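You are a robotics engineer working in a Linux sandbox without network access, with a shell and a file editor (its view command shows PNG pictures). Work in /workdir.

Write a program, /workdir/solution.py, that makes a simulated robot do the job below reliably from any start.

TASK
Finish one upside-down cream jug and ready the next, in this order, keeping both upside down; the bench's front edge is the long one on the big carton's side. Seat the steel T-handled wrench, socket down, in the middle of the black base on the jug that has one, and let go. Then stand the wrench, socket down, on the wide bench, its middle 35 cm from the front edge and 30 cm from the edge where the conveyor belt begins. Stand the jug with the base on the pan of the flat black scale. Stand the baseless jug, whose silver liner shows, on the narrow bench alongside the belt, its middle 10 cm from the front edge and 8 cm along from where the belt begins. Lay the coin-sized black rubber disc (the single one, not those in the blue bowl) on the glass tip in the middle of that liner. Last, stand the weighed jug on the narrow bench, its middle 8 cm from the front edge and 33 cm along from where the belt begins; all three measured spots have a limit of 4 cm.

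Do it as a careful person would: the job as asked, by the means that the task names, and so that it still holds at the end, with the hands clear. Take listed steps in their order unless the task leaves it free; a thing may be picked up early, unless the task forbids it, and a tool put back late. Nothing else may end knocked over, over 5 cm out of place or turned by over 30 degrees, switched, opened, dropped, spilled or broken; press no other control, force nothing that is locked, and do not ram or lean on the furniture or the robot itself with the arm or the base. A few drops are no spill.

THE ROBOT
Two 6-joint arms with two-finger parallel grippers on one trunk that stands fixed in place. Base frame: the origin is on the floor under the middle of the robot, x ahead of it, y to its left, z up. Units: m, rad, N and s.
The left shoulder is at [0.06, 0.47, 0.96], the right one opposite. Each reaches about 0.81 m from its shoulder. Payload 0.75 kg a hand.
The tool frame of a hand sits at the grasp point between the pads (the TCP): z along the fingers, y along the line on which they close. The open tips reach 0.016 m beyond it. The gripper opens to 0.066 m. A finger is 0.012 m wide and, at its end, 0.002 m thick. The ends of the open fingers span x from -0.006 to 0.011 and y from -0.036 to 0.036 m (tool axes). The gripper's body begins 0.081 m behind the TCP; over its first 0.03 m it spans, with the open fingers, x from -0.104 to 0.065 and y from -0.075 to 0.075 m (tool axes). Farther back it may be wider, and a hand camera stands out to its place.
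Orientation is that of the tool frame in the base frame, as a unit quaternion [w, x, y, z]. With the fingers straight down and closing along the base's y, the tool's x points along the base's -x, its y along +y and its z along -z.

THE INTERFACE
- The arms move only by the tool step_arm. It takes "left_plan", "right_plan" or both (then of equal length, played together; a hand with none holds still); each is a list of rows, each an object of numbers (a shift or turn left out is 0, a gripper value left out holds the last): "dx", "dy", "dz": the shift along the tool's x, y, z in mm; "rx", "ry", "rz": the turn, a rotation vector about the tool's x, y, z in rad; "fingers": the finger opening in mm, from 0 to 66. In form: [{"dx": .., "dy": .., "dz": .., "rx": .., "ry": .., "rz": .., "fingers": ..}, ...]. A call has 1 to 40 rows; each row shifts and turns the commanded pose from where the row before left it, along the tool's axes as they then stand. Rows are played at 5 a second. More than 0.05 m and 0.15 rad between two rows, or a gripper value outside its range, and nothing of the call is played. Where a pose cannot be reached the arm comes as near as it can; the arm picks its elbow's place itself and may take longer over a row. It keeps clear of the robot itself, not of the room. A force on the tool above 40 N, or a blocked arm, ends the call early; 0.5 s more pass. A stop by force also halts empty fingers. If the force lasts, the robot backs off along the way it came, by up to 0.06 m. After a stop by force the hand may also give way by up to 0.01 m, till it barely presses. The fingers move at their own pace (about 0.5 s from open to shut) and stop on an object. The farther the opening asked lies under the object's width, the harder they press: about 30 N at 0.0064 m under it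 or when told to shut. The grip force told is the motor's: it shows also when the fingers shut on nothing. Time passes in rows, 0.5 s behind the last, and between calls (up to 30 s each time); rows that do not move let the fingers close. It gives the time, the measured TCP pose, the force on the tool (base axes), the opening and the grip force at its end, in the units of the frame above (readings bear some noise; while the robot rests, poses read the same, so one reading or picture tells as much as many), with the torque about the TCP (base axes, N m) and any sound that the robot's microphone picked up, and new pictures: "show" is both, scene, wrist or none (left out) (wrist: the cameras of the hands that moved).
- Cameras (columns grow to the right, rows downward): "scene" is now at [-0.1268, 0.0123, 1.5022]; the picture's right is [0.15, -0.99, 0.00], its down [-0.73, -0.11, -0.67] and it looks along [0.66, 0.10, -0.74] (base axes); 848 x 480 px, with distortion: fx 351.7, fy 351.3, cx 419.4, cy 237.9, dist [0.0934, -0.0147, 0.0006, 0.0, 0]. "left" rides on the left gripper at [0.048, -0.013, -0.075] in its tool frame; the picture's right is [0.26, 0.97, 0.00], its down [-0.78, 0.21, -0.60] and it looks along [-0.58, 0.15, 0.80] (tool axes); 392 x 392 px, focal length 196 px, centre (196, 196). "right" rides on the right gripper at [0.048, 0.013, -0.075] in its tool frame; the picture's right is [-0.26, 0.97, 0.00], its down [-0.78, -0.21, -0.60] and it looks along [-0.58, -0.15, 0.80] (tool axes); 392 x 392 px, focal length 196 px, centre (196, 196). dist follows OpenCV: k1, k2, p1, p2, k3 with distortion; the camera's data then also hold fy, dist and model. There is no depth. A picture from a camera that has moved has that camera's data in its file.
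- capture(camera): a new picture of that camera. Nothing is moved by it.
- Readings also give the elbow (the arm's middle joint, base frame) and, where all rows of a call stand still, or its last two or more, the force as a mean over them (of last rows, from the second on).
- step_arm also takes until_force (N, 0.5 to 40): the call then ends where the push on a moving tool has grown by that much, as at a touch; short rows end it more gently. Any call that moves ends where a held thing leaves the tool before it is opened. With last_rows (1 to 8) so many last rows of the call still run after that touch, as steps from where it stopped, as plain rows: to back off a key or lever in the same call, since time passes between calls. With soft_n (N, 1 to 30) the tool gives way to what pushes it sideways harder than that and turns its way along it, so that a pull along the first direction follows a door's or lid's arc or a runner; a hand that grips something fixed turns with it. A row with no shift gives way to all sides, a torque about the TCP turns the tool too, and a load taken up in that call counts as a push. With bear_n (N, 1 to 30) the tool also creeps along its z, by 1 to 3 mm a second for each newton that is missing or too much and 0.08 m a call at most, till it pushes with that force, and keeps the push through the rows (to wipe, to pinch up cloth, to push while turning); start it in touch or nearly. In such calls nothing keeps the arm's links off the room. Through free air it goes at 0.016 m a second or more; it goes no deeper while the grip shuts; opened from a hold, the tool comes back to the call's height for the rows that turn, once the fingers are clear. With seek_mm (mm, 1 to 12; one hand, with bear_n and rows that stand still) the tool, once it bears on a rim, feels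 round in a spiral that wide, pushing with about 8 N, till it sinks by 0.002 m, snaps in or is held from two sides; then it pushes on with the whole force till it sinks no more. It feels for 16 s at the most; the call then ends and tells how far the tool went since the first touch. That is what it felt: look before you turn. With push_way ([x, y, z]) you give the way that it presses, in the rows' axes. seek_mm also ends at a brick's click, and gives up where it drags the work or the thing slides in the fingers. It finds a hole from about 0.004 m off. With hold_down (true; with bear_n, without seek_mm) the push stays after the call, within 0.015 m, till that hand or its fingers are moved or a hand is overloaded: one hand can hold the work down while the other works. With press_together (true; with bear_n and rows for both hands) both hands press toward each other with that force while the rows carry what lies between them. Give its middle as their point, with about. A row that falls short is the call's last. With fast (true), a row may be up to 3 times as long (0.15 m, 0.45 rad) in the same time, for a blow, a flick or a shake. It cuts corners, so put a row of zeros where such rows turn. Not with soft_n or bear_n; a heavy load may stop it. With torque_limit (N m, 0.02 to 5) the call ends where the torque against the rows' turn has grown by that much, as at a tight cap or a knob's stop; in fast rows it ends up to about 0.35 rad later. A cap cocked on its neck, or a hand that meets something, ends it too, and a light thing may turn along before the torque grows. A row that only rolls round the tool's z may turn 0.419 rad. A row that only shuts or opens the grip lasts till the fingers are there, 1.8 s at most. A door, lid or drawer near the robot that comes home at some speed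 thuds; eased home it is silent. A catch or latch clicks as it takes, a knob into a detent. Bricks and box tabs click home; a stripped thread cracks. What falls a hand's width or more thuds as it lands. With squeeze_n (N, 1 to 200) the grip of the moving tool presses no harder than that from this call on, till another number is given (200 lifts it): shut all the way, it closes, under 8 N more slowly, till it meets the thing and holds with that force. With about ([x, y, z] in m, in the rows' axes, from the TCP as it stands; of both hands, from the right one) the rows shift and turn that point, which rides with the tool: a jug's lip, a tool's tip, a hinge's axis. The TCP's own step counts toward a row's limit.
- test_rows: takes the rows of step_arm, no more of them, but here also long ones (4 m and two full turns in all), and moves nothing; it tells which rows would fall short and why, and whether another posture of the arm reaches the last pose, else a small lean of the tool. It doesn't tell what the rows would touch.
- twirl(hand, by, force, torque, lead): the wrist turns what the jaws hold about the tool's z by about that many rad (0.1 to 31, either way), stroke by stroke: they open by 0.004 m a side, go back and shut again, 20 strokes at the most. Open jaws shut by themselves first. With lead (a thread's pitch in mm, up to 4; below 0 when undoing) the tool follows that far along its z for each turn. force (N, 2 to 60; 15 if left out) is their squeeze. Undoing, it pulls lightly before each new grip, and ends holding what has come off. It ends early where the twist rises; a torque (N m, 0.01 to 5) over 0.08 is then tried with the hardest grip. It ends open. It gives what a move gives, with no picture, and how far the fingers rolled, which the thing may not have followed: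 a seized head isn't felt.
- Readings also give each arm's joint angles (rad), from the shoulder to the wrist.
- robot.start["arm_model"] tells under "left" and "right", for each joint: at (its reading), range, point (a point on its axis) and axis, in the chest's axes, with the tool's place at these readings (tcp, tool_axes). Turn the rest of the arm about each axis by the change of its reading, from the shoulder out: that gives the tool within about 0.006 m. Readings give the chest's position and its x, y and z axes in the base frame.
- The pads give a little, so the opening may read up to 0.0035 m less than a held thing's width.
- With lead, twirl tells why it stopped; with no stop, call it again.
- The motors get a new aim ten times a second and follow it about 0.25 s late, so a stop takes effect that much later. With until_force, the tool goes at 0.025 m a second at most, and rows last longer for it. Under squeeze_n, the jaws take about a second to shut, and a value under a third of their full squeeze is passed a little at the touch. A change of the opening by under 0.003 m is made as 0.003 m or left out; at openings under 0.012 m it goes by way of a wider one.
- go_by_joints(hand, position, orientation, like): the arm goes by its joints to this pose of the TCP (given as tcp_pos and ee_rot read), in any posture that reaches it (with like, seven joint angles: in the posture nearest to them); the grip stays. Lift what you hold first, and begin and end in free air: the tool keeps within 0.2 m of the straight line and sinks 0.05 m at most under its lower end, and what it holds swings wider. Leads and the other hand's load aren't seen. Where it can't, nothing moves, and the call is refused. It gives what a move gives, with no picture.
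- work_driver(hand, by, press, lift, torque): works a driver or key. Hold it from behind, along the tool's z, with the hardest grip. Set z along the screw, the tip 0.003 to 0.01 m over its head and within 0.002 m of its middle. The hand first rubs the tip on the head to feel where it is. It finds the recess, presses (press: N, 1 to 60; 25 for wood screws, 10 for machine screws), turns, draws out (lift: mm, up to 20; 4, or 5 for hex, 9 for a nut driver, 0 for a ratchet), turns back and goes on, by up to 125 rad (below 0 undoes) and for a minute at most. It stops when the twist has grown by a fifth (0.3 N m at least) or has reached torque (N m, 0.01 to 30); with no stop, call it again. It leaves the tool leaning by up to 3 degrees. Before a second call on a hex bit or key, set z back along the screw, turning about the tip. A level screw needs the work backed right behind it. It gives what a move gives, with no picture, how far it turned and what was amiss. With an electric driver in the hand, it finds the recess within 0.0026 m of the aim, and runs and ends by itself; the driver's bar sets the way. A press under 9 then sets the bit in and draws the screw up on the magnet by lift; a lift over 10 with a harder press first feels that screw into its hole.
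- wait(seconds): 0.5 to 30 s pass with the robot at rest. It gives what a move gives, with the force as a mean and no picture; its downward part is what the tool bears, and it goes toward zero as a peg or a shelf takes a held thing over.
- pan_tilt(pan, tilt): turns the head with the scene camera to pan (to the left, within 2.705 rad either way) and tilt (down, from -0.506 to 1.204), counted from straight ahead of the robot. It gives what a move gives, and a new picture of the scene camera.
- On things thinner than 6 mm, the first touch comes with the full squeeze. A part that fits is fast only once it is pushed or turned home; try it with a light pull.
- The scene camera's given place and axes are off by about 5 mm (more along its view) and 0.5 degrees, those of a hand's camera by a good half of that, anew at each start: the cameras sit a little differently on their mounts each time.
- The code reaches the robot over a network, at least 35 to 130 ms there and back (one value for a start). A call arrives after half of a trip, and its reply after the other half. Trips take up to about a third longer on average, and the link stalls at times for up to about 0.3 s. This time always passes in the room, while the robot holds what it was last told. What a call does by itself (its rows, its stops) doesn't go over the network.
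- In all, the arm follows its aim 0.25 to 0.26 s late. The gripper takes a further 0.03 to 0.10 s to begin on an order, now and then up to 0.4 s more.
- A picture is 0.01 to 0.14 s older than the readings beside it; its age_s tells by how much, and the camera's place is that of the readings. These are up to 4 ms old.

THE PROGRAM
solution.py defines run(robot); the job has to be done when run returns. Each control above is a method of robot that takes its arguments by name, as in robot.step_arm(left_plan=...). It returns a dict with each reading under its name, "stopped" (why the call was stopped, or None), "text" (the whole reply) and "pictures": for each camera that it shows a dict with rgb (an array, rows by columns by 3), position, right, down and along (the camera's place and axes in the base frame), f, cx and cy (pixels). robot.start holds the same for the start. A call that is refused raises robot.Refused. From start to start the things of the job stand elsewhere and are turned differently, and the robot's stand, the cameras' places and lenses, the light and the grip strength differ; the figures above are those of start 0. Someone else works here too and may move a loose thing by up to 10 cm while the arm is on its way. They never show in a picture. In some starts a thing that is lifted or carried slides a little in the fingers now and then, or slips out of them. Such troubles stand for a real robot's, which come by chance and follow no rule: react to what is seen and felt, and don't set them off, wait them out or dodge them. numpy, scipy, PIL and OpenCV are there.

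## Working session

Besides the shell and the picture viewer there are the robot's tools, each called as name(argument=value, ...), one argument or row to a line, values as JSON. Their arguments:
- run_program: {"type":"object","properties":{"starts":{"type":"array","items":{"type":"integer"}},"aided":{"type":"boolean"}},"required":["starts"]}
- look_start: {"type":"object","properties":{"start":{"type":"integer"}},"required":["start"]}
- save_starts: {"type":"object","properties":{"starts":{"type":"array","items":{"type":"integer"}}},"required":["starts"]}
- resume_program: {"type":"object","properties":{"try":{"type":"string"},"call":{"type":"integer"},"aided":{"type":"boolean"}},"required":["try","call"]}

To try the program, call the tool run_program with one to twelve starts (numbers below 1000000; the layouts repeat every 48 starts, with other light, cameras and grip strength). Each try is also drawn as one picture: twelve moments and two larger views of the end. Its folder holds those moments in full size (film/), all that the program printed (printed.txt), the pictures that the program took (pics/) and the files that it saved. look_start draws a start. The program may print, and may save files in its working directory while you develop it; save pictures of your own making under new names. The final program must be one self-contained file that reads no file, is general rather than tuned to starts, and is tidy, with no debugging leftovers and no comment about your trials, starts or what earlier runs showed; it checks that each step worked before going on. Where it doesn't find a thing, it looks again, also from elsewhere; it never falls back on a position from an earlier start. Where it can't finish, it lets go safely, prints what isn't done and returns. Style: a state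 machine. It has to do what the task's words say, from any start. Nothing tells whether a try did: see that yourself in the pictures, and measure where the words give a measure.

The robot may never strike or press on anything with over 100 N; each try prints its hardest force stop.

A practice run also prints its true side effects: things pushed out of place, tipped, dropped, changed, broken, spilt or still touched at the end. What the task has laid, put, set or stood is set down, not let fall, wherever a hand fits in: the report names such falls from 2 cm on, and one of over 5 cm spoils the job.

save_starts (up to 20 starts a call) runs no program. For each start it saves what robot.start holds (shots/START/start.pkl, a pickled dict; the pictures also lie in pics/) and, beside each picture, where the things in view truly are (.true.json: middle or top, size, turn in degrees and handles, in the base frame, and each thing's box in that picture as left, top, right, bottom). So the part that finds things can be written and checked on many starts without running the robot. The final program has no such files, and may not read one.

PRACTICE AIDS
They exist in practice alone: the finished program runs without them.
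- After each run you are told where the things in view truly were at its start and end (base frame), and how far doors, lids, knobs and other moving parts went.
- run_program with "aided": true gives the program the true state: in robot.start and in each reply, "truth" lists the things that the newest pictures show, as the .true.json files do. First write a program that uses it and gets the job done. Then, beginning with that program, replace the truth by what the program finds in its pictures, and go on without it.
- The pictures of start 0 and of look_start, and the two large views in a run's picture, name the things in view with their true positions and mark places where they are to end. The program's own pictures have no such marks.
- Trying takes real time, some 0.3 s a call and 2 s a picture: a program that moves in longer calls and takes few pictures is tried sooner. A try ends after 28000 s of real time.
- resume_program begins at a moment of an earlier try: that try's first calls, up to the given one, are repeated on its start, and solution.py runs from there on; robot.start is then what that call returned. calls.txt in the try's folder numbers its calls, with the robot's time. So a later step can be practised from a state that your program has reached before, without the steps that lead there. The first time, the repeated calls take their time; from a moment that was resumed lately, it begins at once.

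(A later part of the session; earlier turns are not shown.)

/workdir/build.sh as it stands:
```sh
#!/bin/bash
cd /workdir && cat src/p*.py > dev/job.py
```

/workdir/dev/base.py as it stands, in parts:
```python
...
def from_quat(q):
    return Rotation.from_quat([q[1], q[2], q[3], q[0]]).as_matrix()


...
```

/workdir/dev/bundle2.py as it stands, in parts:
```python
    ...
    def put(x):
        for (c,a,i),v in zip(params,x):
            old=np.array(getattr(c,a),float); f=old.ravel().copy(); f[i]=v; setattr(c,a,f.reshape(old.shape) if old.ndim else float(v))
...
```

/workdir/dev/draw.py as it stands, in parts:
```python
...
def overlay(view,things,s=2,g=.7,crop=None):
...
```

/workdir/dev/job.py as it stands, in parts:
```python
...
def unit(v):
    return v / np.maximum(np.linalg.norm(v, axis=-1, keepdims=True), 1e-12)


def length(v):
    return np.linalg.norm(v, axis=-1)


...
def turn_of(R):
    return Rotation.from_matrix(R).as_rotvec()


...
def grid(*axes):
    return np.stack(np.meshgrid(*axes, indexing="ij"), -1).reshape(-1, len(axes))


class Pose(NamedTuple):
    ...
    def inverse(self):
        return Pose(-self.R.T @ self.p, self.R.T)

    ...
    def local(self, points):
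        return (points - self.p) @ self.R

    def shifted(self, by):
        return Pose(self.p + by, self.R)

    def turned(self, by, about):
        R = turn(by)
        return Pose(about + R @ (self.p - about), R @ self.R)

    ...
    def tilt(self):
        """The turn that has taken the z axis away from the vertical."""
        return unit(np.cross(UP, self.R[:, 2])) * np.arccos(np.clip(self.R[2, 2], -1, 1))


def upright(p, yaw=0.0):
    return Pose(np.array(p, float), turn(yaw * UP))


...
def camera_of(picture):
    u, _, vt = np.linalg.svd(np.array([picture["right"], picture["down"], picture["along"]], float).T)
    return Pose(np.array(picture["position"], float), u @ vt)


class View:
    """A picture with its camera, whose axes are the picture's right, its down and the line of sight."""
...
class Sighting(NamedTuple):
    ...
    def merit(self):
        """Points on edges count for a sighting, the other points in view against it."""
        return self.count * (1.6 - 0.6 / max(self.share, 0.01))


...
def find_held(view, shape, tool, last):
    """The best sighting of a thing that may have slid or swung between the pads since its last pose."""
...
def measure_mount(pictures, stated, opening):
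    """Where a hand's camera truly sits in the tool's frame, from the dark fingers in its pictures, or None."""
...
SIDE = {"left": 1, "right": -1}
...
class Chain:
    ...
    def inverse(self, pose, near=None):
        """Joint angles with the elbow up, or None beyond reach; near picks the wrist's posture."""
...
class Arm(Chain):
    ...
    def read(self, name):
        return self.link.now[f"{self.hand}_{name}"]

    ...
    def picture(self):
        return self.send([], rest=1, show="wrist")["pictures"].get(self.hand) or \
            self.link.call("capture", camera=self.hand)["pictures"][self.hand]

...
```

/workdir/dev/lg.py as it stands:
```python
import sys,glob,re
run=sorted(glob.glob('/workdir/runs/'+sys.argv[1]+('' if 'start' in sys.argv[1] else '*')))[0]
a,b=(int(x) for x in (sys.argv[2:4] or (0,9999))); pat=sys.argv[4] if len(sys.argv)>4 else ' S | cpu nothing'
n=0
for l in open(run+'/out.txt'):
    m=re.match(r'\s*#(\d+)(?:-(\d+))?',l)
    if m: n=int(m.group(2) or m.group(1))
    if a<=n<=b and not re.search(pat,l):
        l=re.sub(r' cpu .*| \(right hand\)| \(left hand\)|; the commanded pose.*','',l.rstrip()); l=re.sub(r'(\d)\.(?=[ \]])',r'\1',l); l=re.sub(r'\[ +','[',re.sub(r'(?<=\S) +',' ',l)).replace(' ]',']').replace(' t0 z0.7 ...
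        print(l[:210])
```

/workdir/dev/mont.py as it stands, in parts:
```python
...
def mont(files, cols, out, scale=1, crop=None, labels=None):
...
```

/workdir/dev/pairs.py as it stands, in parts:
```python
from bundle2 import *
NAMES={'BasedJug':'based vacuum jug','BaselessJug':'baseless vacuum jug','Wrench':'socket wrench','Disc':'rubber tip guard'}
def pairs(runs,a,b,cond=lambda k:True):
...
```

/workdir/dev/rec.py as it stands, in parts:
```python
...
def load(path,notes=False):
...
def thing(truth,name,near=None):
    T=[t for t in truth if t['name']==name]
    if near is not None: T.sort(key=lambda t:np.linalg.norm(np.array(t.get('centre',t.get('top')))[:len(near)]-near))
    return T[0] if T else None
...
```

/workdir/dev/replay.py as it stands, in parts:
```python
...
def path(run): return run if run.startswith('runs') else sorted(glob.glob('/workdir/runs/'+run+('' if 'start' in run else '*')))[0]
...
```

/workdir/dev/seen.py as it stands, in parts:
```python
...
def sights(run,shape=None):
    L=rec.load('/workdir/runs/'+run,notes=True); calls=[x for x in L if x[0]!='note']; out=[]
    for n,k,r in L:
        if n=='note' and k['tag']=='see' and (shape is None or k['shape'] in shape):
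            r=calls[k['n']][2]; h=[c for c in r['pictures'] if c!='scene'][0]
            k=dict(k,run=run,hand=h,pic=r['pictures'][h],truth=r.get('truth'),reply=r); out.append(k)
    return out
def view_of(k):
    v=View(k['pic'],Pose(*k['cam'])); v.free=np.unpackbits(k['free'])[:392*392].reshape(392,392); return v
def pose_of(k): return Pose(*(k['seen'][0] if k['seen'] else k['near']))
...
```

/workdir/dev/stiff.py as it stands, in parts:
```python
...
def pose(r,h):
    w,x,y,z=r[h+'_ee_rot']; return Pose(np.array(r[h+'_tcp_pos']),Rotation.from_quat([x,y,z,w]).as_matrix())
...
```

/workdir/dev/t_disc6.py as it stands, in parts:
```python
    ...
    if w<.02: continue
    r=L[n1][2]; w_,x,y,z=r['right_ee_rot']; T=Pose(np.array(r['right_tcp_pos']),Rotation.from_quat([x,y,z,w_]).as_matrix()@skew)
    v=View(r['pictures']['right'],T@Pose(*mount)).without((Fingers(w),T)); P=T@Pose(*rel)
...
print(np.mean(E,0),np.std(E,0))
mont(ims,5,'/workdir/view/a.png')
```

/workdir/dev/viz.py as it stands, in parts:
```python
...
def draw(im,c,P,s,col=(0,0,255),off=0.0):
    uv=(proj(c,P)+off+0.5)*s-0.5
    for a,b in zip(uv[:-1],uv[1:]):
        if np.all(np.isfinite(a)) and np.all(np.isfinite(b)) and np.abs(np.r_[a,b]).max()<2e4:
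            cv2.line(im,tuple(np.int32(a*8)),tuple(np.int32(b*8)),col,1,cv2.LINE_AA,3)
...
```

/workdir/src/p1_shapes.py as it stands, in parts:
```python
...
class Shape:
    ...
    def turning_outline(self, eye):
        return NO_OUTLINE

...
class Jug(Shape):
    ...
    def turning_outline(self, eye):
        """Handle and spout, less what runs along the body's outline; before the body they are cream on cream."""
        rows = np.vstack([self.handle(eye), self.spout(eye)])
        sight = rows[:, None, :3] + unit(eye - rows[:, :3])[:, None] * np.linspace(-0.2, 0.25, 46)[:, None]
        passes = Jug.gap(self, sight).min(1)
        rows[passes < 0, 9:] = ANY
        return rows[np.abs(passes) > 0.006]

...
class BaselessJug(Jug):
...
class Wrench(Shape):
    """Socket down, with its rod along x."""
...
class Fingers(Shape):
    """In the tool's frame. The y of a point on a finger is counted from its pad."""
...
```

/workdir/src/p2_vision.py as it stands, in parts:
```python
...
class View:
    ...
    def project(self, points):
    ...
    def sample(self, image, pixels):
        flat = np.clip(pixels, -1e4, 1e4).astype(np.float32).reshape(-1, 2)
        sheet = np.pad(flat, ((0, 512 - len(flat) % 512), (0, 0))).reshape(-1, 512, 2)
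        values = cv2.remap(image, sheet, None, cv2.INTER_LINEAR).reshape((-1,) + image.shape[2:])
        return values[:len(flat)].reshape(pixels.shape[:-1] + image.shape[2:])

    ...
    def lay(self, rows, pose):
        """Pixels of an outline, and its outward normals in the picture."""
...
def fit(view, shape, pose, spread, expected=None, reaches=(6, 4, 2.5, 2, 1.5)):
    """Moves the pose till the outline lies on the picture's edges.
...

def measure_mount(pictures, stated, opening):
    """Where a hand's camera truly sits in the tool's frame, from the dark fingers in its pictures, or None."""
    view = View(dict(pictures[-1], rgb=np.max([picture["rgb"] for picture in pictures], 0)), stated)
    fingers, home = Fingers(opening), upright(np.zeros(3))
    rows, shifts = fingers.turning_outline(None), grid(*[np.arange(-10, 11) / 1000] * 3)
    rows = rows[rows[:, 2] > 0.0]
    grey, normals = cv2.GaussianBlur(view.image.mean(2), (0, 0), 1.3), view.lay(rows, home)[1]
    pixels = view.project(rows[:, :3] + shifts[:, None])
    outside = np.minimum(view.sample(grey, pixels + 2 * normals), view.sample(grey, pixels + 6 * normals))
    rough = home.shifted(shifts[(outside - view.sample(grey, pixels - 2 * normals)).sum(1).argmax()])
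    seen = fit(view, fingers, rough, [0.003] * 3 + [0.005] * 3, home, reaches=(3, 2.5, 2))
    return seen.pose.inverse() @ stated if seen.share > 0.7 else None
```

```bash
cd /workdir && cat > dev/t_held.py <<'E'
from pairs import *
import time
ims=[]
for run in sys.argv[1:]:
    S=[k for k in sights(run,['Wrench']) if k['how']=='held']
    for k in S[:1]+S[2:3]:
        v=view_of(k); r=k['reply']; h=k['hand']; w_,x,y,z=r[h+'_ee_rot']; T=Pose(np.array(r[h+'_tcp_pos']),Rotation.from_quat([x,y,z,w_]).as_matrix())
        near=Pose(*k['near']); t=time.time(); f=find_held(v,Wrench(),T,near); t=time.time()-t
        rng=np.random.default_rng(0); best=f
        for i in range(60):
            P=near.turned(rng.normal(size=3)*[.08,.08,.02],T.p).shifted(rng.normal(size=3)*.004)
            g=fit(v,Wrench(),P,[.01,.01,.01,.1,.1,.05],reaches=(8,6,4,2.5,2,1.5))
            if g.merit()>best.merit(): best=g
        a=rec.thing(k['truth'],NAMES['Wrench'])
        for g in(f,best): print(run,k['n'],'%.2f/%d'%(g.share,g.count),'rod shift in tool',(T.local(g.pose.put(.066*UP))-T.local(near.put(.066*UP)))*1000,'turn',np.degrees(T.R.T@turn_of(g.pose.R@near.R.T)),'true tilt',a['tilt'],'%.1fs'%t)
        ims+=[draw.overlay(v,[(Wrench(),g.pose)],2)[:560] for g in(f,best)]
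mont(ims,4,'/workdir/view/a.png',scale=.62)
E
./py dev/t_held.py 019_start2 019_start0 019_start4
```

```text
019_start2 22 0.42/94 rod shift in tool [ 0.5 -2.  -0.4] turn [ 0.7 -0.7  1.1] true tilt 0 0.9s
019_start2 22 0.66/150 rod shift in tool [-0.3 -3.3  0.5] turn [-1.   0.1  0.9] true tilt 0 0.9s
019_start2 28 0.47/105 rod shift in tool [ 0.6 -1.3 -1.4] turn [ 0.4 -1.4  0.3] true tilt 4 0.8s
019_start2 28 0.65/146 rod shift in tool [-0.2 -3.3  0.4] turn [-1.3 -0.3  1.1] true tilt 4 0.8s
019_start0 22 0.73/155 rod shift in tool [3.9 0.2 1.4] turn [ 0.5 -7.7  0.9] true tilt 7 0.9s
019_start0 22 0.76/163 rod shift in tool [3.9 0.2 1.6] turn [ 0.4 -7.5  1. ] true tilt 7 0.9s
019_start0 28 0.84/175 rod shift in tool [ 0.4 -0.   1.1] turn [ 0.2 -0.2  0.6] true tilt 2 0.0s
019_start0 28 0.84/175 rod shift in tool [ 0.4 -0.   1.1] turn [ 0.2 -0.2  0.6] true tilt 2 0.0s
019_start4 21 0.68/133 rod shift in tool [ 3.7  0.  -0.1] turn [-0.5 -1.2  1. ] true tilt 0 0.8s
019_start4 21 0.68/133 rod shift in tool [ 3.7  0.  -0.1] turn [-0.5 -1.2  1. ] true tilt 0 0.8s
019_start4 27 0.72/142 rod shift in tool [ 0.4 -0.   1.1] turn [-0.   0.   0.8] true tilt 1 0.8s
019_start4 27 0.72/142 rod shift in tool [ 0.4 -0.   1.1] turn [-0.   0.   0.8] true tilt 1 0.8s
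```

View /workdir/view/a.png

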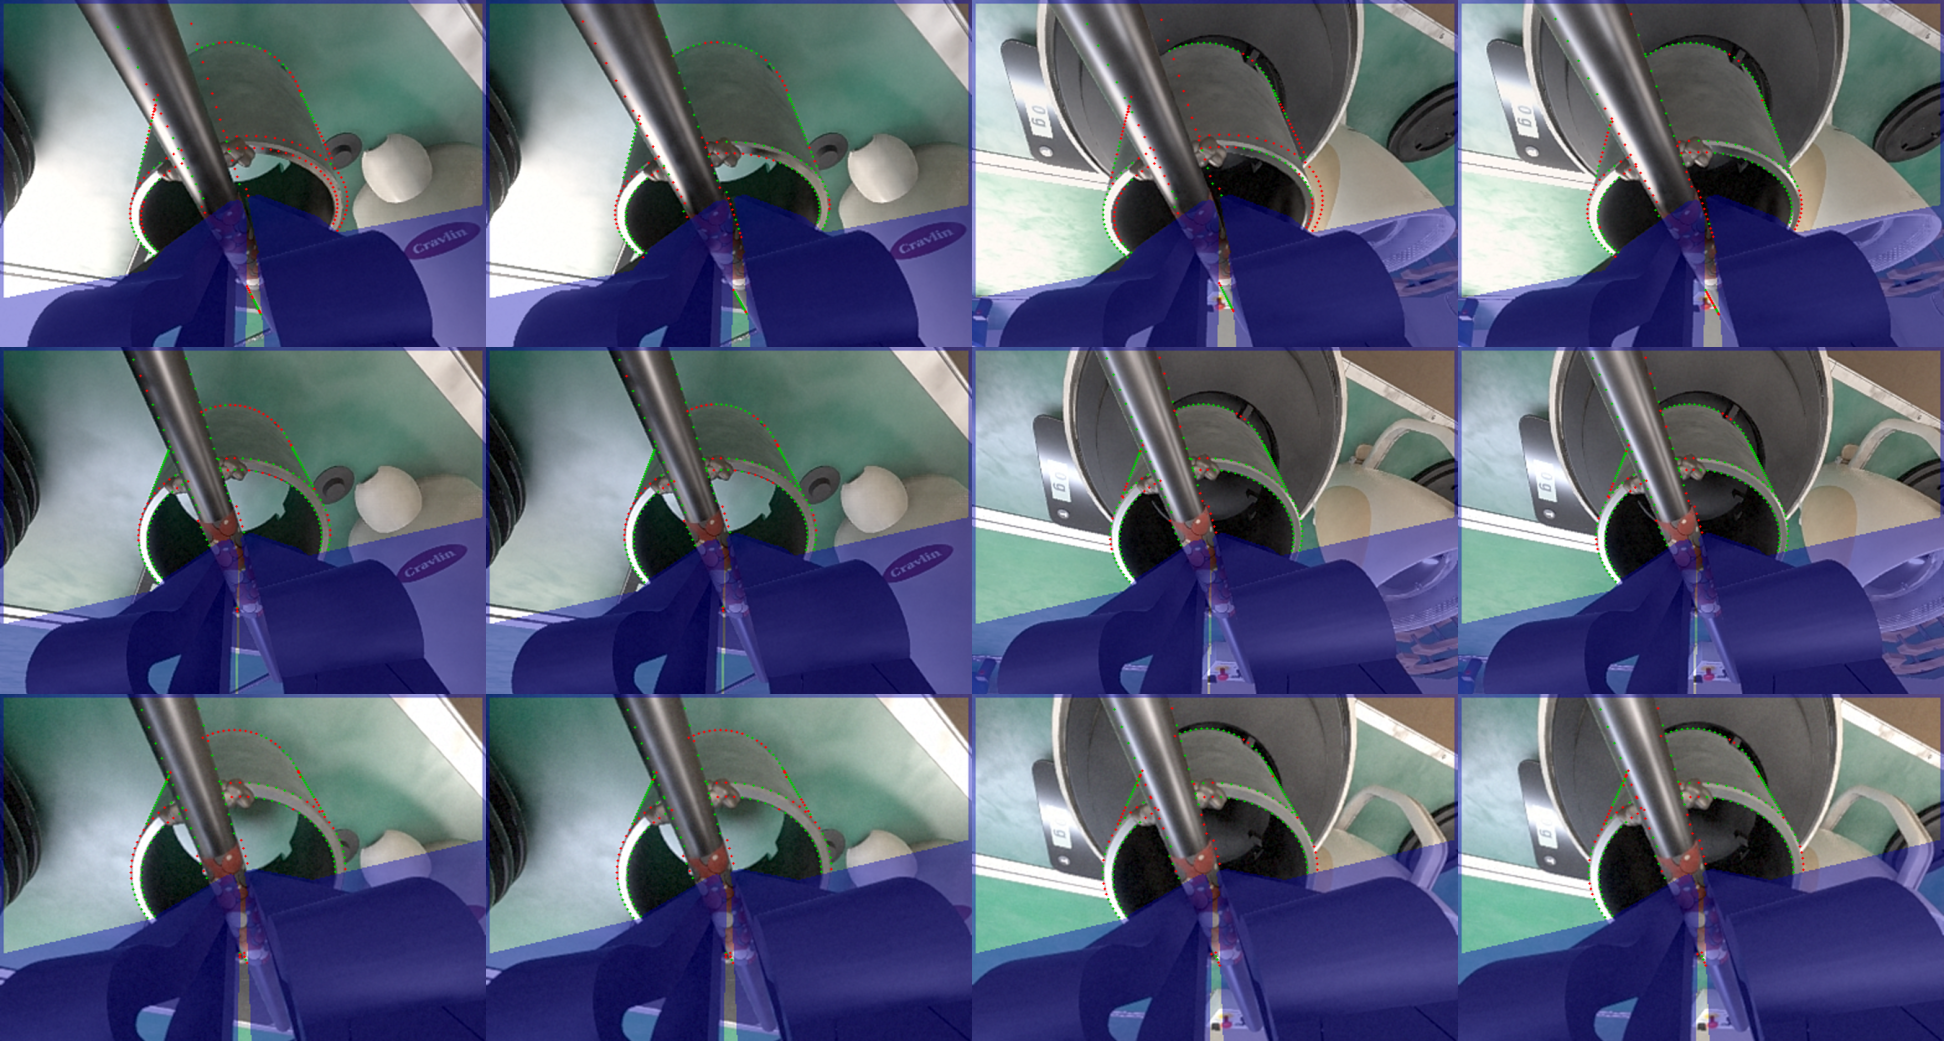

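```bash
cd /workdir && grep -h "calibrate\|Fingers" runs/019_start*/out.txt | cut -c1-170; cat > /tmp/c.py <<'E'
from pairs import *
ims=[]
for run in ('019_start2','019_start0'):
    L=rec.load('runs/'+run); S=sights(run,['Wrench']); 
    def T(r,h='right'):
        w_,x,y,z=r[h+'_ee_rot']; return Pose(np.array(r[h+'_tcp_pos']),Rotation.from_quat([x,y,z,w_]).as_matrix())
    P=[(n,r) for n,(nm,k,r) in enumerate(L[:11]) if n and 'right' in r['pictures']]
    r=P[-1][1]; st=T(r).inverse()@camera_of(r['pictures']['right']); m=measure_mount([p[1]['pictures']['right'] for p in P[-2:]],st,r['right_gripper_width'])
    print(run,st.p*1000,m.p*1000,np.degrees(turn_of(m.R@st.R.T)))
    for n in (P[-1][0],15,22):
        r=L[n][2]
        if 'right' not in r['pictures']: r=L[n-1][2]
        v=View(r['pictures']['right'],m); ims.append(draw.overlay(v,[(Fingers(r['right_gripper_width']),upright(np.zeros(3)))],3,.45)[400:900]); print(r['right_gripper_width'])
mont(ims,2,'/workdir/view/a.png',scale=.8)
E
./py /tmp/c.py
```

```text
  #4 fit H Fingers 0.97/101 [2.  0.2 1.3] yaw 0.1 tilt [-0.  -0.1] d [0.  0.2 0.3]
  #0-4 calibrate [ 45.8 -12.9 -76.2] cpu 0.2
  #8 fit H Fingers 0.81/84 [-1.6 -1.9  6.7] yaw 0.0 tilt [-0.1  0. ] d [-0.6  0.1  1.7]
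  #4-8 calibrate [ 50.8  14.1 -80.1] cpu 0.1
  #4 fit H Fingers 0.96/100 [ 1.9 -1.7 -0.4] yaw -0.1 tilt [0.4 0.1] d [-0.1  0.3  0.6]
  #0-4 calibrate [ 46.1 -11.6 -74.2] cpu 0.2
  #8 fit H Fingers 0.78/81 [-0.1 -2.1  3.5] yaw -0.0 tilt [0.1 0.1] d [-0.1 -0.1  0.5]
  #4-8 calibrate [ 49.1  14.4 -77.3] cpu 0.1
  #4 fit H Fingers 0.96/100 [-0.7  0.8 -3.6] yaw 0.0 tilt [-0.1 -0. ] d [-0.7 -0.2  1.4]
  #0-4 calibrate [ 48.4 -13.7 -71.4] cpu 0.1
  #8 fit H Fingers 0.76/79 [-0.9  2.6 -4. ] yaw 0.6 tilt [-0.2 -0.1] d [ 0.1  0.6 -0. ]
  #4-8 calibrate [ 50.   10.3 -70. ] cpu 0.1
  #4 fit H Fingers 0.97/101 [ 3.1 -5.2 -7. ] yaw 0.1 tilt [0.1 0. ] d [ 0.1 -0.2 -0. ]
  #0-4 calibrate [ 44.9  -7.9 -67.9] cpu 0.1
  #8 fit H Fingers 0.86/89 [5.9 2.  2.1] yaw -0.1 tilt [-0.1  0.1] d [-0.1 -0.   0.1]
  #4-8 calibrate [ 44.3  11.3 -75.6] cpu 0.1
019_start2 [ 49.1  13.2 -73.9] [ 50.   10.3 -70. ] [ 0.2  0.1 -0.6]
0.066
0.066
0.006
019_start0 [ 49.2  12.1 -73.5] [ 50.8  14.1 -80.1] [ 0.1 -0.  -0. ]
0.0659
0.0659
0.0074
```

View /workdir/view/a.png

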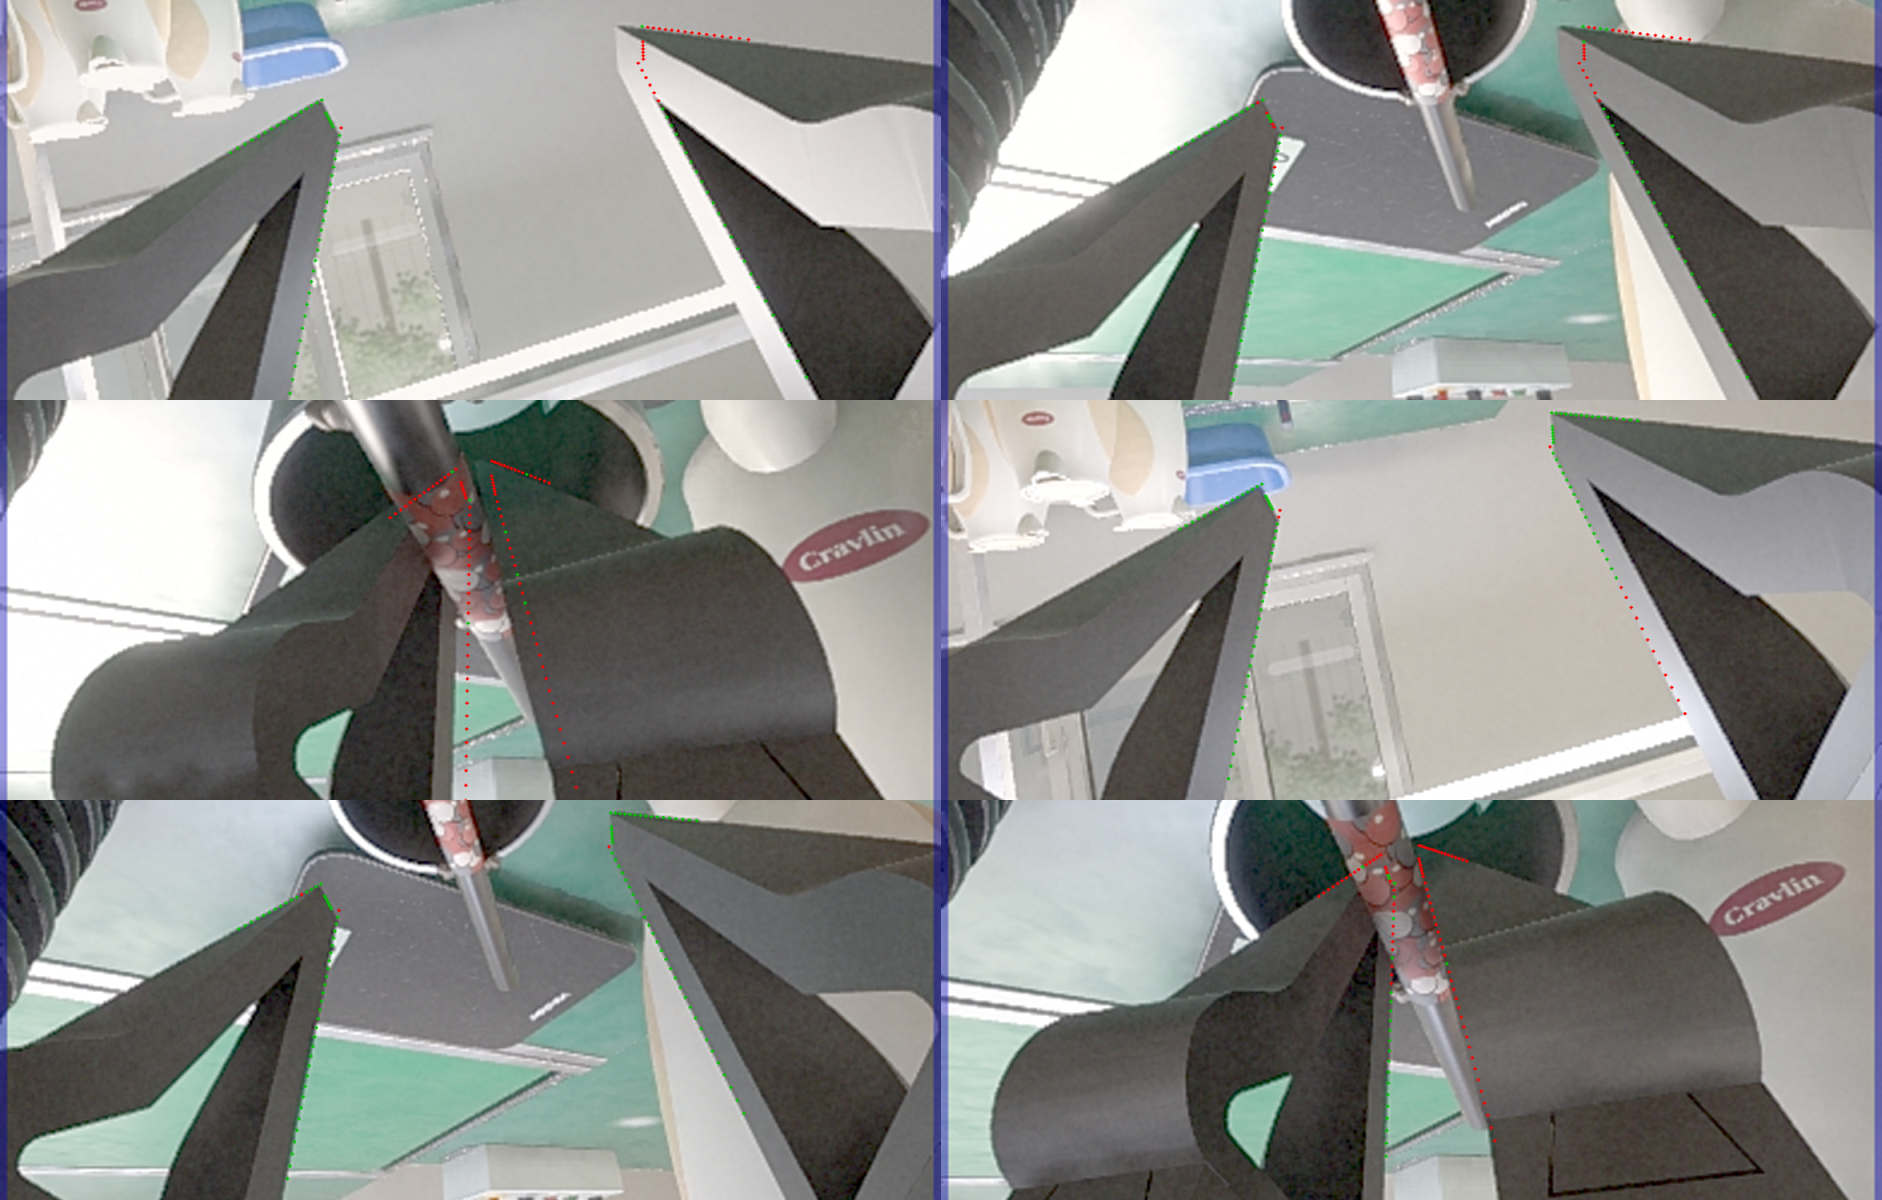

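```bash
cd /workdir && python3 - <<'E'
p='src/p2_vision.py'; s=open(p).read()
old=s[s.index('def measure_mount'):]
new='''def find_fingers(pictures, stated, opening):
    """How the dark fingers lie if their hand's camera sits as stated, from the brightest pixels of its pictures."""
    view = View(dict(pictures[0], rgb=np.max([picture["rgb"] for picture in pictures], 0)), stated)
    fingers, home = Fingers(opening), upright(np.zeros(3))
    rows, shifts = fingers.turning_outline(None), grid(*[np.arange(-10, 11) / 1000] * 3)
    rows = rows[rows[:, 2] > 0.0]
    grey, normals = cv2.GaussianBlur(view.image.mean(2), (0, 0), 1.3), view.lay(rows, home)[1]
    pixels = view.project(rows[:, :3] + shifts[:, None])
    outside = np.minimum(view.sample(grey, pixels + 2 * normals), view.sample(grey, pixels + 6 * normals))
    rough = home.shifted(shifts[(outside - view.sample(grey, pixels - 2 * normals)).sum(1).argmax()])
    return fit(view, fingers, rough, [0.003] * 3 + [0.005] * 3, home, reaches=(3, 2.5, 2))
'''
open(p,'w').write(s.replace(old,new))
E
./build.sh; cat > /tmp/c.py <<'E'
from pairs import *
import os
for run in sorted(glob.glob('runs/01[5-9]_*')):
    if not os.path.exists(run+'/out.txt'): continue
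    L=rec.load(run)
    for h in SIDE:
        def T(r):
            w_,x,y,z=r[h+'_ee_rot']; return Pose(np.array(r[h+'_tcp_pos']),Rotation.from_quat([x,y,z,w_]).as_matrix())
        P=[(n,r) for n,(nm,k,r) in enumerate(L) if h in r['pictures'] and r[h+'_gripper_width']>.065][:5]
        r=P[0][1]; st=T(r).inverse()@camera_of(r['pictures'][h]); out=[]
        for c in ((0,),(1,),(2,),(1,2),(0,1),(0,2),(0,3),(0,3,4)):
            if max(c)>=len(P): continue
            f=find_fingers([P[i][1]['pictures'][h] for i in c],st,r[h+'_gripper_width']); out.append((f.share,(f.pose.inverse()@st).p*1000))
        b=max(out,key=lambda o:o[0])[1]
        print(run[5:],h[0],b,' '.join('%.2f/%.1f'%(s,length(p-b)) for s,p in out))
E
./py /tmp/c.py
```

```text
015_start4 l [ 44.9  -7.9 -67.9] 0.95/0.2 0.98/0.0 0.96/0.1 0.97/0.0 0.97/0.0 0.98/0.1 0.96/0.2 0.97/0.3
015_start4 r [ 44.   11.5 -75.6] 0.40/11.3 0.81/0.3 0.88/0.5 0.84/0.3 0.88/0.4 0.92/0.3 0.92/0.2 0.94/0.0
016_start4 l [ 44.9  -7.9 -67.9] 0.95/0.2 0.98/0.0 0.97/0.1 0.97/0.0 0.98/0.1 0.98/0.1 0.94/0.2 0.94/0.3
016_start4 r [ 44.   11.6 -75.5] 0.40/11.4 0.81/0.2 0.87/0.4 0.85/0.3 0.88/0.4 0.92/0.3 0.90/0.2 0.94/0.0
017_start1 l [ 46.1 -11.6 -74.2] 0.83/0.2 0.96/0.0 0.95/0.1 0.96/0.1 0.97/0.0 0.96/0.1 0.81/0.4 0.79/0.4
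017_start1 r [ 48.7  14.4 -77.1] 0.56/4.5 0.54/12.7 0.83/0.3 0.79/0.4 0.85/0.4 0.87/0.3 0.89/0.1 0.94/0.0
017_start4 l [ 44.9  -8.1 -67.9] 0.95/0.3 0.96/0.2 0.98/0.0 0.98/0.2 0.98/0.2 0.98/0.2 0.88/0.3 0.90/0.3
017_start4 r [ 44.3  11.5 -75.6] 0.40/11.2 0.81/0.1 0.87/0.2 0.84/0.1 0.88/0.1 0.92/0.0 0.87/0.4 0.92/0.3
019_start0 l [ 45.8 -13.  -76.1] 0.59/3.4 0.97/0.0 0.97/0.1 0.97/0.0 0.97/0.1 0.97/0.1 0.97/0.2 0.97/0.2
019_start0 r [ 50.4  14.3 -79.9] 0.20/12.3 0.82/0.3 0.87/0.2 0.81/0.4 0.83/0.3 0.87/0.2 0.90/0.0 0.98/0.0
019_start1 l [ 46.1 -11.6 -74.2] 0.83/0.2 0.96/0.0 0.95/0.1 0.96/0.1 0.97/0.0 0.96/0.1 0.77/0.4 0.80/0.4
019_start1 r [ 48.7  14.4 -77. ] 0.56/4.5 0.55/12.7 0.83/0.3 0.78/0.4 0.85/0.5 0.87/0.3 0.91/0.1 0.97/0.0
019_start2 l [ 48.4 -13.7 -71.5] 0.58/5.0 0.96/0.0 0.96/0.1 0.96/0.1 0.96/0.2 0.96/0.2 0.63/1.8 0.78/0.2
019_start2 r [ 52.4  14.1 -77.1] 0.26/8.8 0.80/8.6 0.79/8.7 0.77/8.5 0.82/8.5 0.79/8.5 0.95/0.2 0.97/0.0
019_start4 l [ 44.9  -7.9 -67.9] 0.95/0.2 0.98/0.0 0.97/0.2 0.97/0.0 0.98/0.1 0.98/0.1 0.88/0.2 0.88/0.3
019_start4 r [ 44.   11.6 -75.5] 0.40/11.4 0.82/0.2 0.86/0.4 0.86/0.3 0.88/0.3 0.90/0.4 0.88/0.1 0.92/0.0
```

```bash
cd /workdir && cat > /tmp/d.py <<'E'
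import glob,json,numpy as np,collections
C=collections.defaultdict(list)
for s in range(30):
    f=glob.glob(f'shots/{s}/pics/*scene*.true.json')
    if not f: continue
    T=json.load(open(f[0])); T=T if isinstance(T,list) else T.get('things',T)
    w=[t for t in T if t['name']=='based vacuum jug' and t['centre' if 'centre' in t else 'middle'][0]<.7][0]; c=w.get('centre',w.get('middle'))
    C[(round(c[0]-.083,2),round(c[1]+.148,2))].append(s)
for k in sorted(C): print(k,C[k])
E
./py /tmp/d.py; python3 dev/lg.py 019_start2 45 75 ' S ' | cut -c1-200;  python3 dev/lg.py 019_start4 40 100 ' S ' | cut -c1-200
```

```text
(0.25, 0.0) [10, 13]
(0.25, 0.05) [5, 18, 24]
(0.3, 0.0) [6, 7, 8, 22, 25, 27]
(0.3, 0.05) [4, 9, 11, 14, 16, 17, 21, 23, 29]
(0.3, 0.1) [1, 15, 26, 28]
(0.35, 0.0) [12]
(0.35, 0.05) [0, 2, 3, 19, 20]
  #45 find H BasedJug 0.78/103 [433.9 -126.9 717.9] yaw 79.0 tilt [-0.3 -0.1] d [-0.4 -1.5 -1.4]
  #45 rest H Wrench 0.77/238 [435.6 -124.8 957.3] yaw 33.9 tilt [-2.4 0.4] d [2.5 3.4 -4.6]
  seated wrench 0.7652733118971061 238 [2.3 -0.4 -4.6] [-1.8 1.7 -0]
  #42-45 is_seated True true [2.2 -0.5 0] t0 dyaw 0.0
#45 stand_wrench t=84.1 socket w [430 -123 1000] y-147 t0 z0.964; based va [433 -98 841] y78; baseless [560 133 841] y-1; rubber t [430 -210 724] y-90 t0 z0.72
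  #47-47 choose left z [0.46, -0.76, -0.45] p [479.8 -85 1028.9] q [50.9 35.6 63.9 21.5 18.9 66.1] dyaw 60 q [6.7 50.9 88.5 18.5 -23.3 76.6]
  #49 find H Wrench 0.62/121 [431.5 -121.4 946.2] yaw 30.4 tilt [4.4 -1.8] d [-1.9 -14.5 -17.9]
  #51 find H Wrench 0.68/216 [427.4 -122.5 954.5] yaw 31.6 tilt [2.1 -0.7] d [-0.4 7.2 0.9]
  #47-55 take w 7.2 off [-4.8 -13.3 -9.5] skew [2.9 1.7 -3.4] held-nominal [-0.6 0.6 0.2]
  #57 held H Wrench 0.60/103 [434.1 -122.5 972.8] yaw 33.8 tilt [2.1 -3] d [5.3 0.3 -1.2]
  #56-57 check_load w 7.2 socket w [428 -123 1021] y-147 t2 z0.984
Trouble while standing the wrench on the wide bench: the left arm was stopped: stopped in row 3: the force on the tool passed its limit at 40 N (the readings are from after the stop)
#59 let_go t=112.2
  #60 held H Wrench 0.58/98 [435.6 -116.6 983.7] yaw 29.4 tilt [1 -0.2] d [0 -0 0]
  #59-60 check_load w 7.2 socket w [433 -116 1032] y-148 t4 z0.989
Trouble while putting back: the left arm was stopped: stopped in row 4: the force on the tool passed its limit at 40 N (the readings are from after the stop)
#63 stand_wrench t=119.6 socket w [438 -113 1013] y-133 t30 z0.925; based va [433 -98 841] y78; baseless [560 133 841] y-1; rubber t [430 -210 724] y-90 t0 z0.72
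  #66-66 choose left z [0.36, -0.86, -0.36] p [484.4 -97 1029.2] q [49 39 59.7 44 22.1 37.2] dyaw 60 q [4 52.5 87.1 -3.3 -25.6 88.2]
  #68 find H Wrench NONE near [427.7 -128.7 954.4]
Trouble while standing the wrench on the wide bench: the wrench is not where it was.
#68 let_go t=136.0
#70 stand_wrench t=140.2 socket w [438 -113 1013] y-133 t30 z0.925; based va [433 -98 841] y78; baseless [560 133 841] y-1; rubber t [430 -210 724] y-90 t0 z0.72
  #74-74 choose None
  #74-74 choose right z [0.91, 0.19, -0.36] p [481.8 -551.6 785.2] q [-25.6 38 135.3 -38 -62 103.6] dyaw -30 q [36.3 44.5 109.8 68.5 -55.1 73.2]
  #40 held H Wrench 0.77/148 [372.4 -116.9 986.4] yaw 34.7 tilt [-0.1 0.1] d [0 0 -0.1]
  #40-40 check_load w 7.2 socket w [376 -122 1017] y-146 t1 z0.979
  #40 find H BasedJug 0.93/81 [374.5 -118.7 727.7] yaw 79.3 tilt [-0.1 -0.2] d [0.3 -0.3 0]
  #39-40 compare est [-0.6 1.3 14.7] [0 0.1 0.4] true [-1.8 0.5 17] t1 dyaw 1.0
  #42 held H Wrench 0.75/144 [374 -118.5 986.7] yaw 33.9 tilt [0.3 -0.1] d [-0 -0 0.1]
  #42-42 check_load w 7.2 socket w [377 -124 1017] y-147 t1 z0.979
  #42 find H BasedJug 0.89/83 [374.6 -119.3 727.4] yaw 79.3 tilt [-0.2 -0.2] d [-0.2 -0.1 -0.3]
  #41-42 compare est [1.2 -0.3 15.4] [0.2 -0.3 -0.4] true [-0.8 -1.5 17] t1 dyaw 0.0
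  #44 held H Wrench 0.77/149 [372.4 -118.7 988.6] yaw 34.2 tilt [-0.1 -0.2] d [0 -0 -0.1]
  #44-44 check_load w 7.2 socket w [375 -124 1020] y-147 t1 z0.981
  #44 find H BasedJug 0.88/75 [374.3 -118.9 727.3] yaw 79.3 tilt [-0.1 -0.1] d [0.3 -0.2 -0]
  #43-44 compare est [-0.8 -0.3 17.3] [-0.2 -0.1 -0.1] true [-2.8 -1.5 20] t1 dyaw 0.0
  #46 held H Wrench 0.75/146 [371.8 -116.6 976.7] yaw 34.4 tilt [-0.2 2.1] d [-0.2 0.1 -0.4]
  #46-46 check_load w 7.2 socket w [377 -121 1008] y-146 t3 z0.969
  #46 find H BasedJug 0.88/78 [374 -118.5 727.3] yaw 79.3 tilt [-0.2 -0.1] d [-0.3 0.9 -0]
  #45-46 compare est [-1.9 1 5.4] [1 1.9 0.1] true [-0.8 0.5 8] t3 dyaw 1.0
  #49 held H Wrench 0.74/139 [376.2 -114.6 985] yaw 34.2 tilt [2.4 -1.6] d [0.1 0.1 0.5]
  #49-49 check_load w 7.2 socket w [379 -122 1015] y-147 t4 z0.972
  #49 find H BasedJug 0.92/91 [374.6 -119.8 727.7] yaw 79.1 tilt [-0.4 -0.3] d [-0.3 -0.6 0.4]
  #48-49 compare est [2.1 4.5 13.3] [1.1 -2.7 0.1] true [1.2 0.5 15] t4 dyaw 0.0
  #51 held H Wrench 0.78/147 [373 -120.5 988.8] yaw 34.3 tilt [-0.2 -0.1] d [-0 -0 -0.1]
  #51-51 check_load w 7.2 socket w [376 -126 1020] y-147 t1 z0.982
  #51 find H BasedJug 0.89/83 [374.3 -119.2 727.2] yaw 79.1 tilt [-0.3 -0.2] d [-0 0.1 -0.5]
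  #50-51 compare est [-1 -1.5 17.6] [-0.2 0 0.2] true [-1.8 -3.5 20] t1 dyaw 0.0
  #53 held H Wrench 0.79/150 [373.9 -117.1 988.3] yaw 34.0 tilt [0.4 -0.1] d [0 0 0]
  #53-53 check_load w 7.2 socket w [377 -123 1019] y-147 t2 z0.98
  #53 find H BasedJug 0.91/83 [374.4 -119.1 727.4] yaw 79.1 tilt [-0.3 -0.2] d [0.1 0.2 0.2]
  #52-53 compare est [-0.2 1.7 16.8] [0.3 -0.3 -0.1] true [-0.8 -0.5 19] t2 dyaw 0.0
  #55 held H Wrench 0.77/146 [373.8 -118 986.1] yaw 34.5 tilt [-0.1 0.1] d [-0 -0 -0]
  #55-55 check_load w 7.2 socket w [377 -124 1017] y-146 t1 z0.979
  #55 find H BasedJug 0.88/83 [374.6 -119 727.2] yaw 79.1 tilt [-0.2 -0.2] d [0.2 -0.1 -0.3]
  #54-55 compare est [-0.5 0.9 15] [-0 0.2 0.3] true [-0.8 -1.5 17] t1 dyaw 1.0
  #57 held H Wrench 0.77/145 [375 -118.3 973.1] yaw 33.6 tilt [0.3 0.1] d [-0 -0 0]
  #57-57 check_load w 7.2 socket w [378 -124 1004] y-147 t1 z0.965
  #57 find H BasedJug 0.83/91 [374.6 -119.3 727.2] yaw 79.1 tilt [-0.3 -0.3] d [-0.3 0.1 -0]
  #56-57 compare est [1.6 -0.3 2] [0.4 -0.1 -0.5] true [0.2 -1.5 4] t1 dyaw 0.0
  #57-61 touch_down True lag [0.6 2.1 -11.1] F [14.2, 16.8, 5.3]
  #65 find H BasedJug 0.83/91 [374 -119.3 729] yaw 79.1 tilt [-0.2 -0.1] d [0 -0.5 1.8]
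  #65 rest H Wrench 0.75/234 [375.4 -118.4 969.4] yaw 33.8 tilt [-1.1 0.5] d [2.5 1.3 -3.6]
  seated wrench 0.7548387096774194 234 [1.7 -1.1 -3.6] [-0.7 1 -0.3]
  #67 find H BasedJug 0.89/123 [375.7 -118.7 727.5] yaw 79.1 tilt [-0 0] d [2.4 -0.2 -1.5]
  #67 rest H Wrench 0.83/247 [374.6 -119.7 967.5] yaw 33.8 tilt [-1.7 2.6] d [1.5 0.8 -4]
  seated wrench 0.8344594594594594 247 [-1.5 -0.1 -4] [0.1 3.1 -0.3]
  #64-67 is_seated True true [1.2 -0.5 0] t0 dyaw 0.0
#67 stand_wrench t=120.9 socket w [379 -123 1000] y-147 t0 z0.964; based va [383 -98 841] y78; baseless [454 110 841] y180; rubber t [380 -210 724] y-90 t0 z0.72
  #69-69 choose left z [0.5, -0.74, -0.45] p [335.4 -163.5 1028.9] q [70.1 35.1 64.8 -36.3 21.7 -49.2] dyaw 30 q [14.1 45.3 102.2 -20.4 -31.7 -77.9]
  #71 find H Wrench 0.57/111 [375.8 -120.8 963.2] yaw 32.3 tilt [-3 4] d [0.5 12.8 -0.9]
  #73 find H Wrench 0.72/126 [388.1 -122 962.6] yaw 31.0 tilt [-1.3 0.5] d [3.1 -7.1 -3]
  #69-80 take w 6.9 off [9.2 9.8 -1.4] skew [0.3 2.2 4.5] held-nominal [1.3 -1.7 -0.9]
  #82 held H Wrench 0.80/101 [382.4 -124.5 999.8] yaw 28.5 tilt [0.1 3.6] d [-2.6 -3.8 -0.6]
  #81-82 check_load w 6.9 socket w [380 -124 1037] y-148 t2 z0.998
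  #84-85 by_joints [12.8 31.5 98.5 -0.9 -14.9 -91.3] [13.2 31 98.6 -4 -15.3 -87.6] t 162.8
  #87 held H Wrench 0.64/90 [650.3 339.9 745.2] yaw 65.5 tilt [-0.7 1.8] d [2.9 -2.5 -2.4]
  #86-87 check_load w 6.9 socket w [642 331 781] y-117 t3 z0.742
  #89 held H Wrench 0.62/91 [650.5 346.9 734] yaw 66.4 tilt [0.3 1.3] d [-0.1 -0 -0]
  #88-89 check_load w 6.9 socket w [642 336 770] y-120 t2 z0.732
  #90-94 touch_down True lag [-6.9 0.6 -10.9] F [-9.5, 1.6, 7.7]
#97 stand_wrench t=180.2 socket w [645 338 756] y-122; based va [384 -98 841] y77; baseless [454 110 841] y180; rubber t [380 -210 724] y-90 t0 z0.72
  #98-99 by_joints [-1.8 -19.6 100.8 -85.3 17.4 23.5] [-1.8 -18.8 101.2 -85.8 17 23.7] t 186.6
```

```bash
cd /workdir && cat > dev/t_bl.py <<'E'
from pairs import *
ims=[]
for run,ns in (('019_start4',(184,186,198)),('019_start1',(175,177,187))):
    S=sights(run,['BaselessJug'])
    for n in ns:
        k=[k for k in S if k['n']==n][-1]; v=view_of(k); P=pose_of(k); best=None
        for dz in (0,-.002,-.004):
            sight=unit(P.put(.242*UP)-v.pose.p)
            f=fit(v,BaselessJug(),P.shifted(-dz*sight),[.006,.006,.006,.015,.015,.01]); 
            if not best or f.merit()>best.merit(): best=f
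        print(run,n,'%.2f'%best.share,best.pose.put(.242*UP)*1000,np.degrees(best.pose.tilt()))
        ims.append(draw.overlay(v,[(BaselessJug(),best.pose)],2,1.3)[:600])
mont(ims,3,'/workdir/view/a.png',scale=.83)
E
./py dev/t_bl.py
```

```text
019_start4 184 0.69 [408.9 -27.8 966.2] [ 0.4  0.2 -0. ]
019_start4 186 0.55 [407.5 -27.8 967.2] [ 0.1  0.2 -0. ]
019_start4 198 0.76 [408.5 -28.  966.3] [ 0.3  0.  -0. ]
019_start1 175 0.71 [382.1   2.9 963.7] [ 0.1 -0.5  0. ]
019_start1 177 0.48 [381.8   3.2 963.5] [ 0.2 -0.9  0. ]
019_start1 187 0.76 [381.9   3.7 963.5] [-0.2 -0.5  0. ]
```

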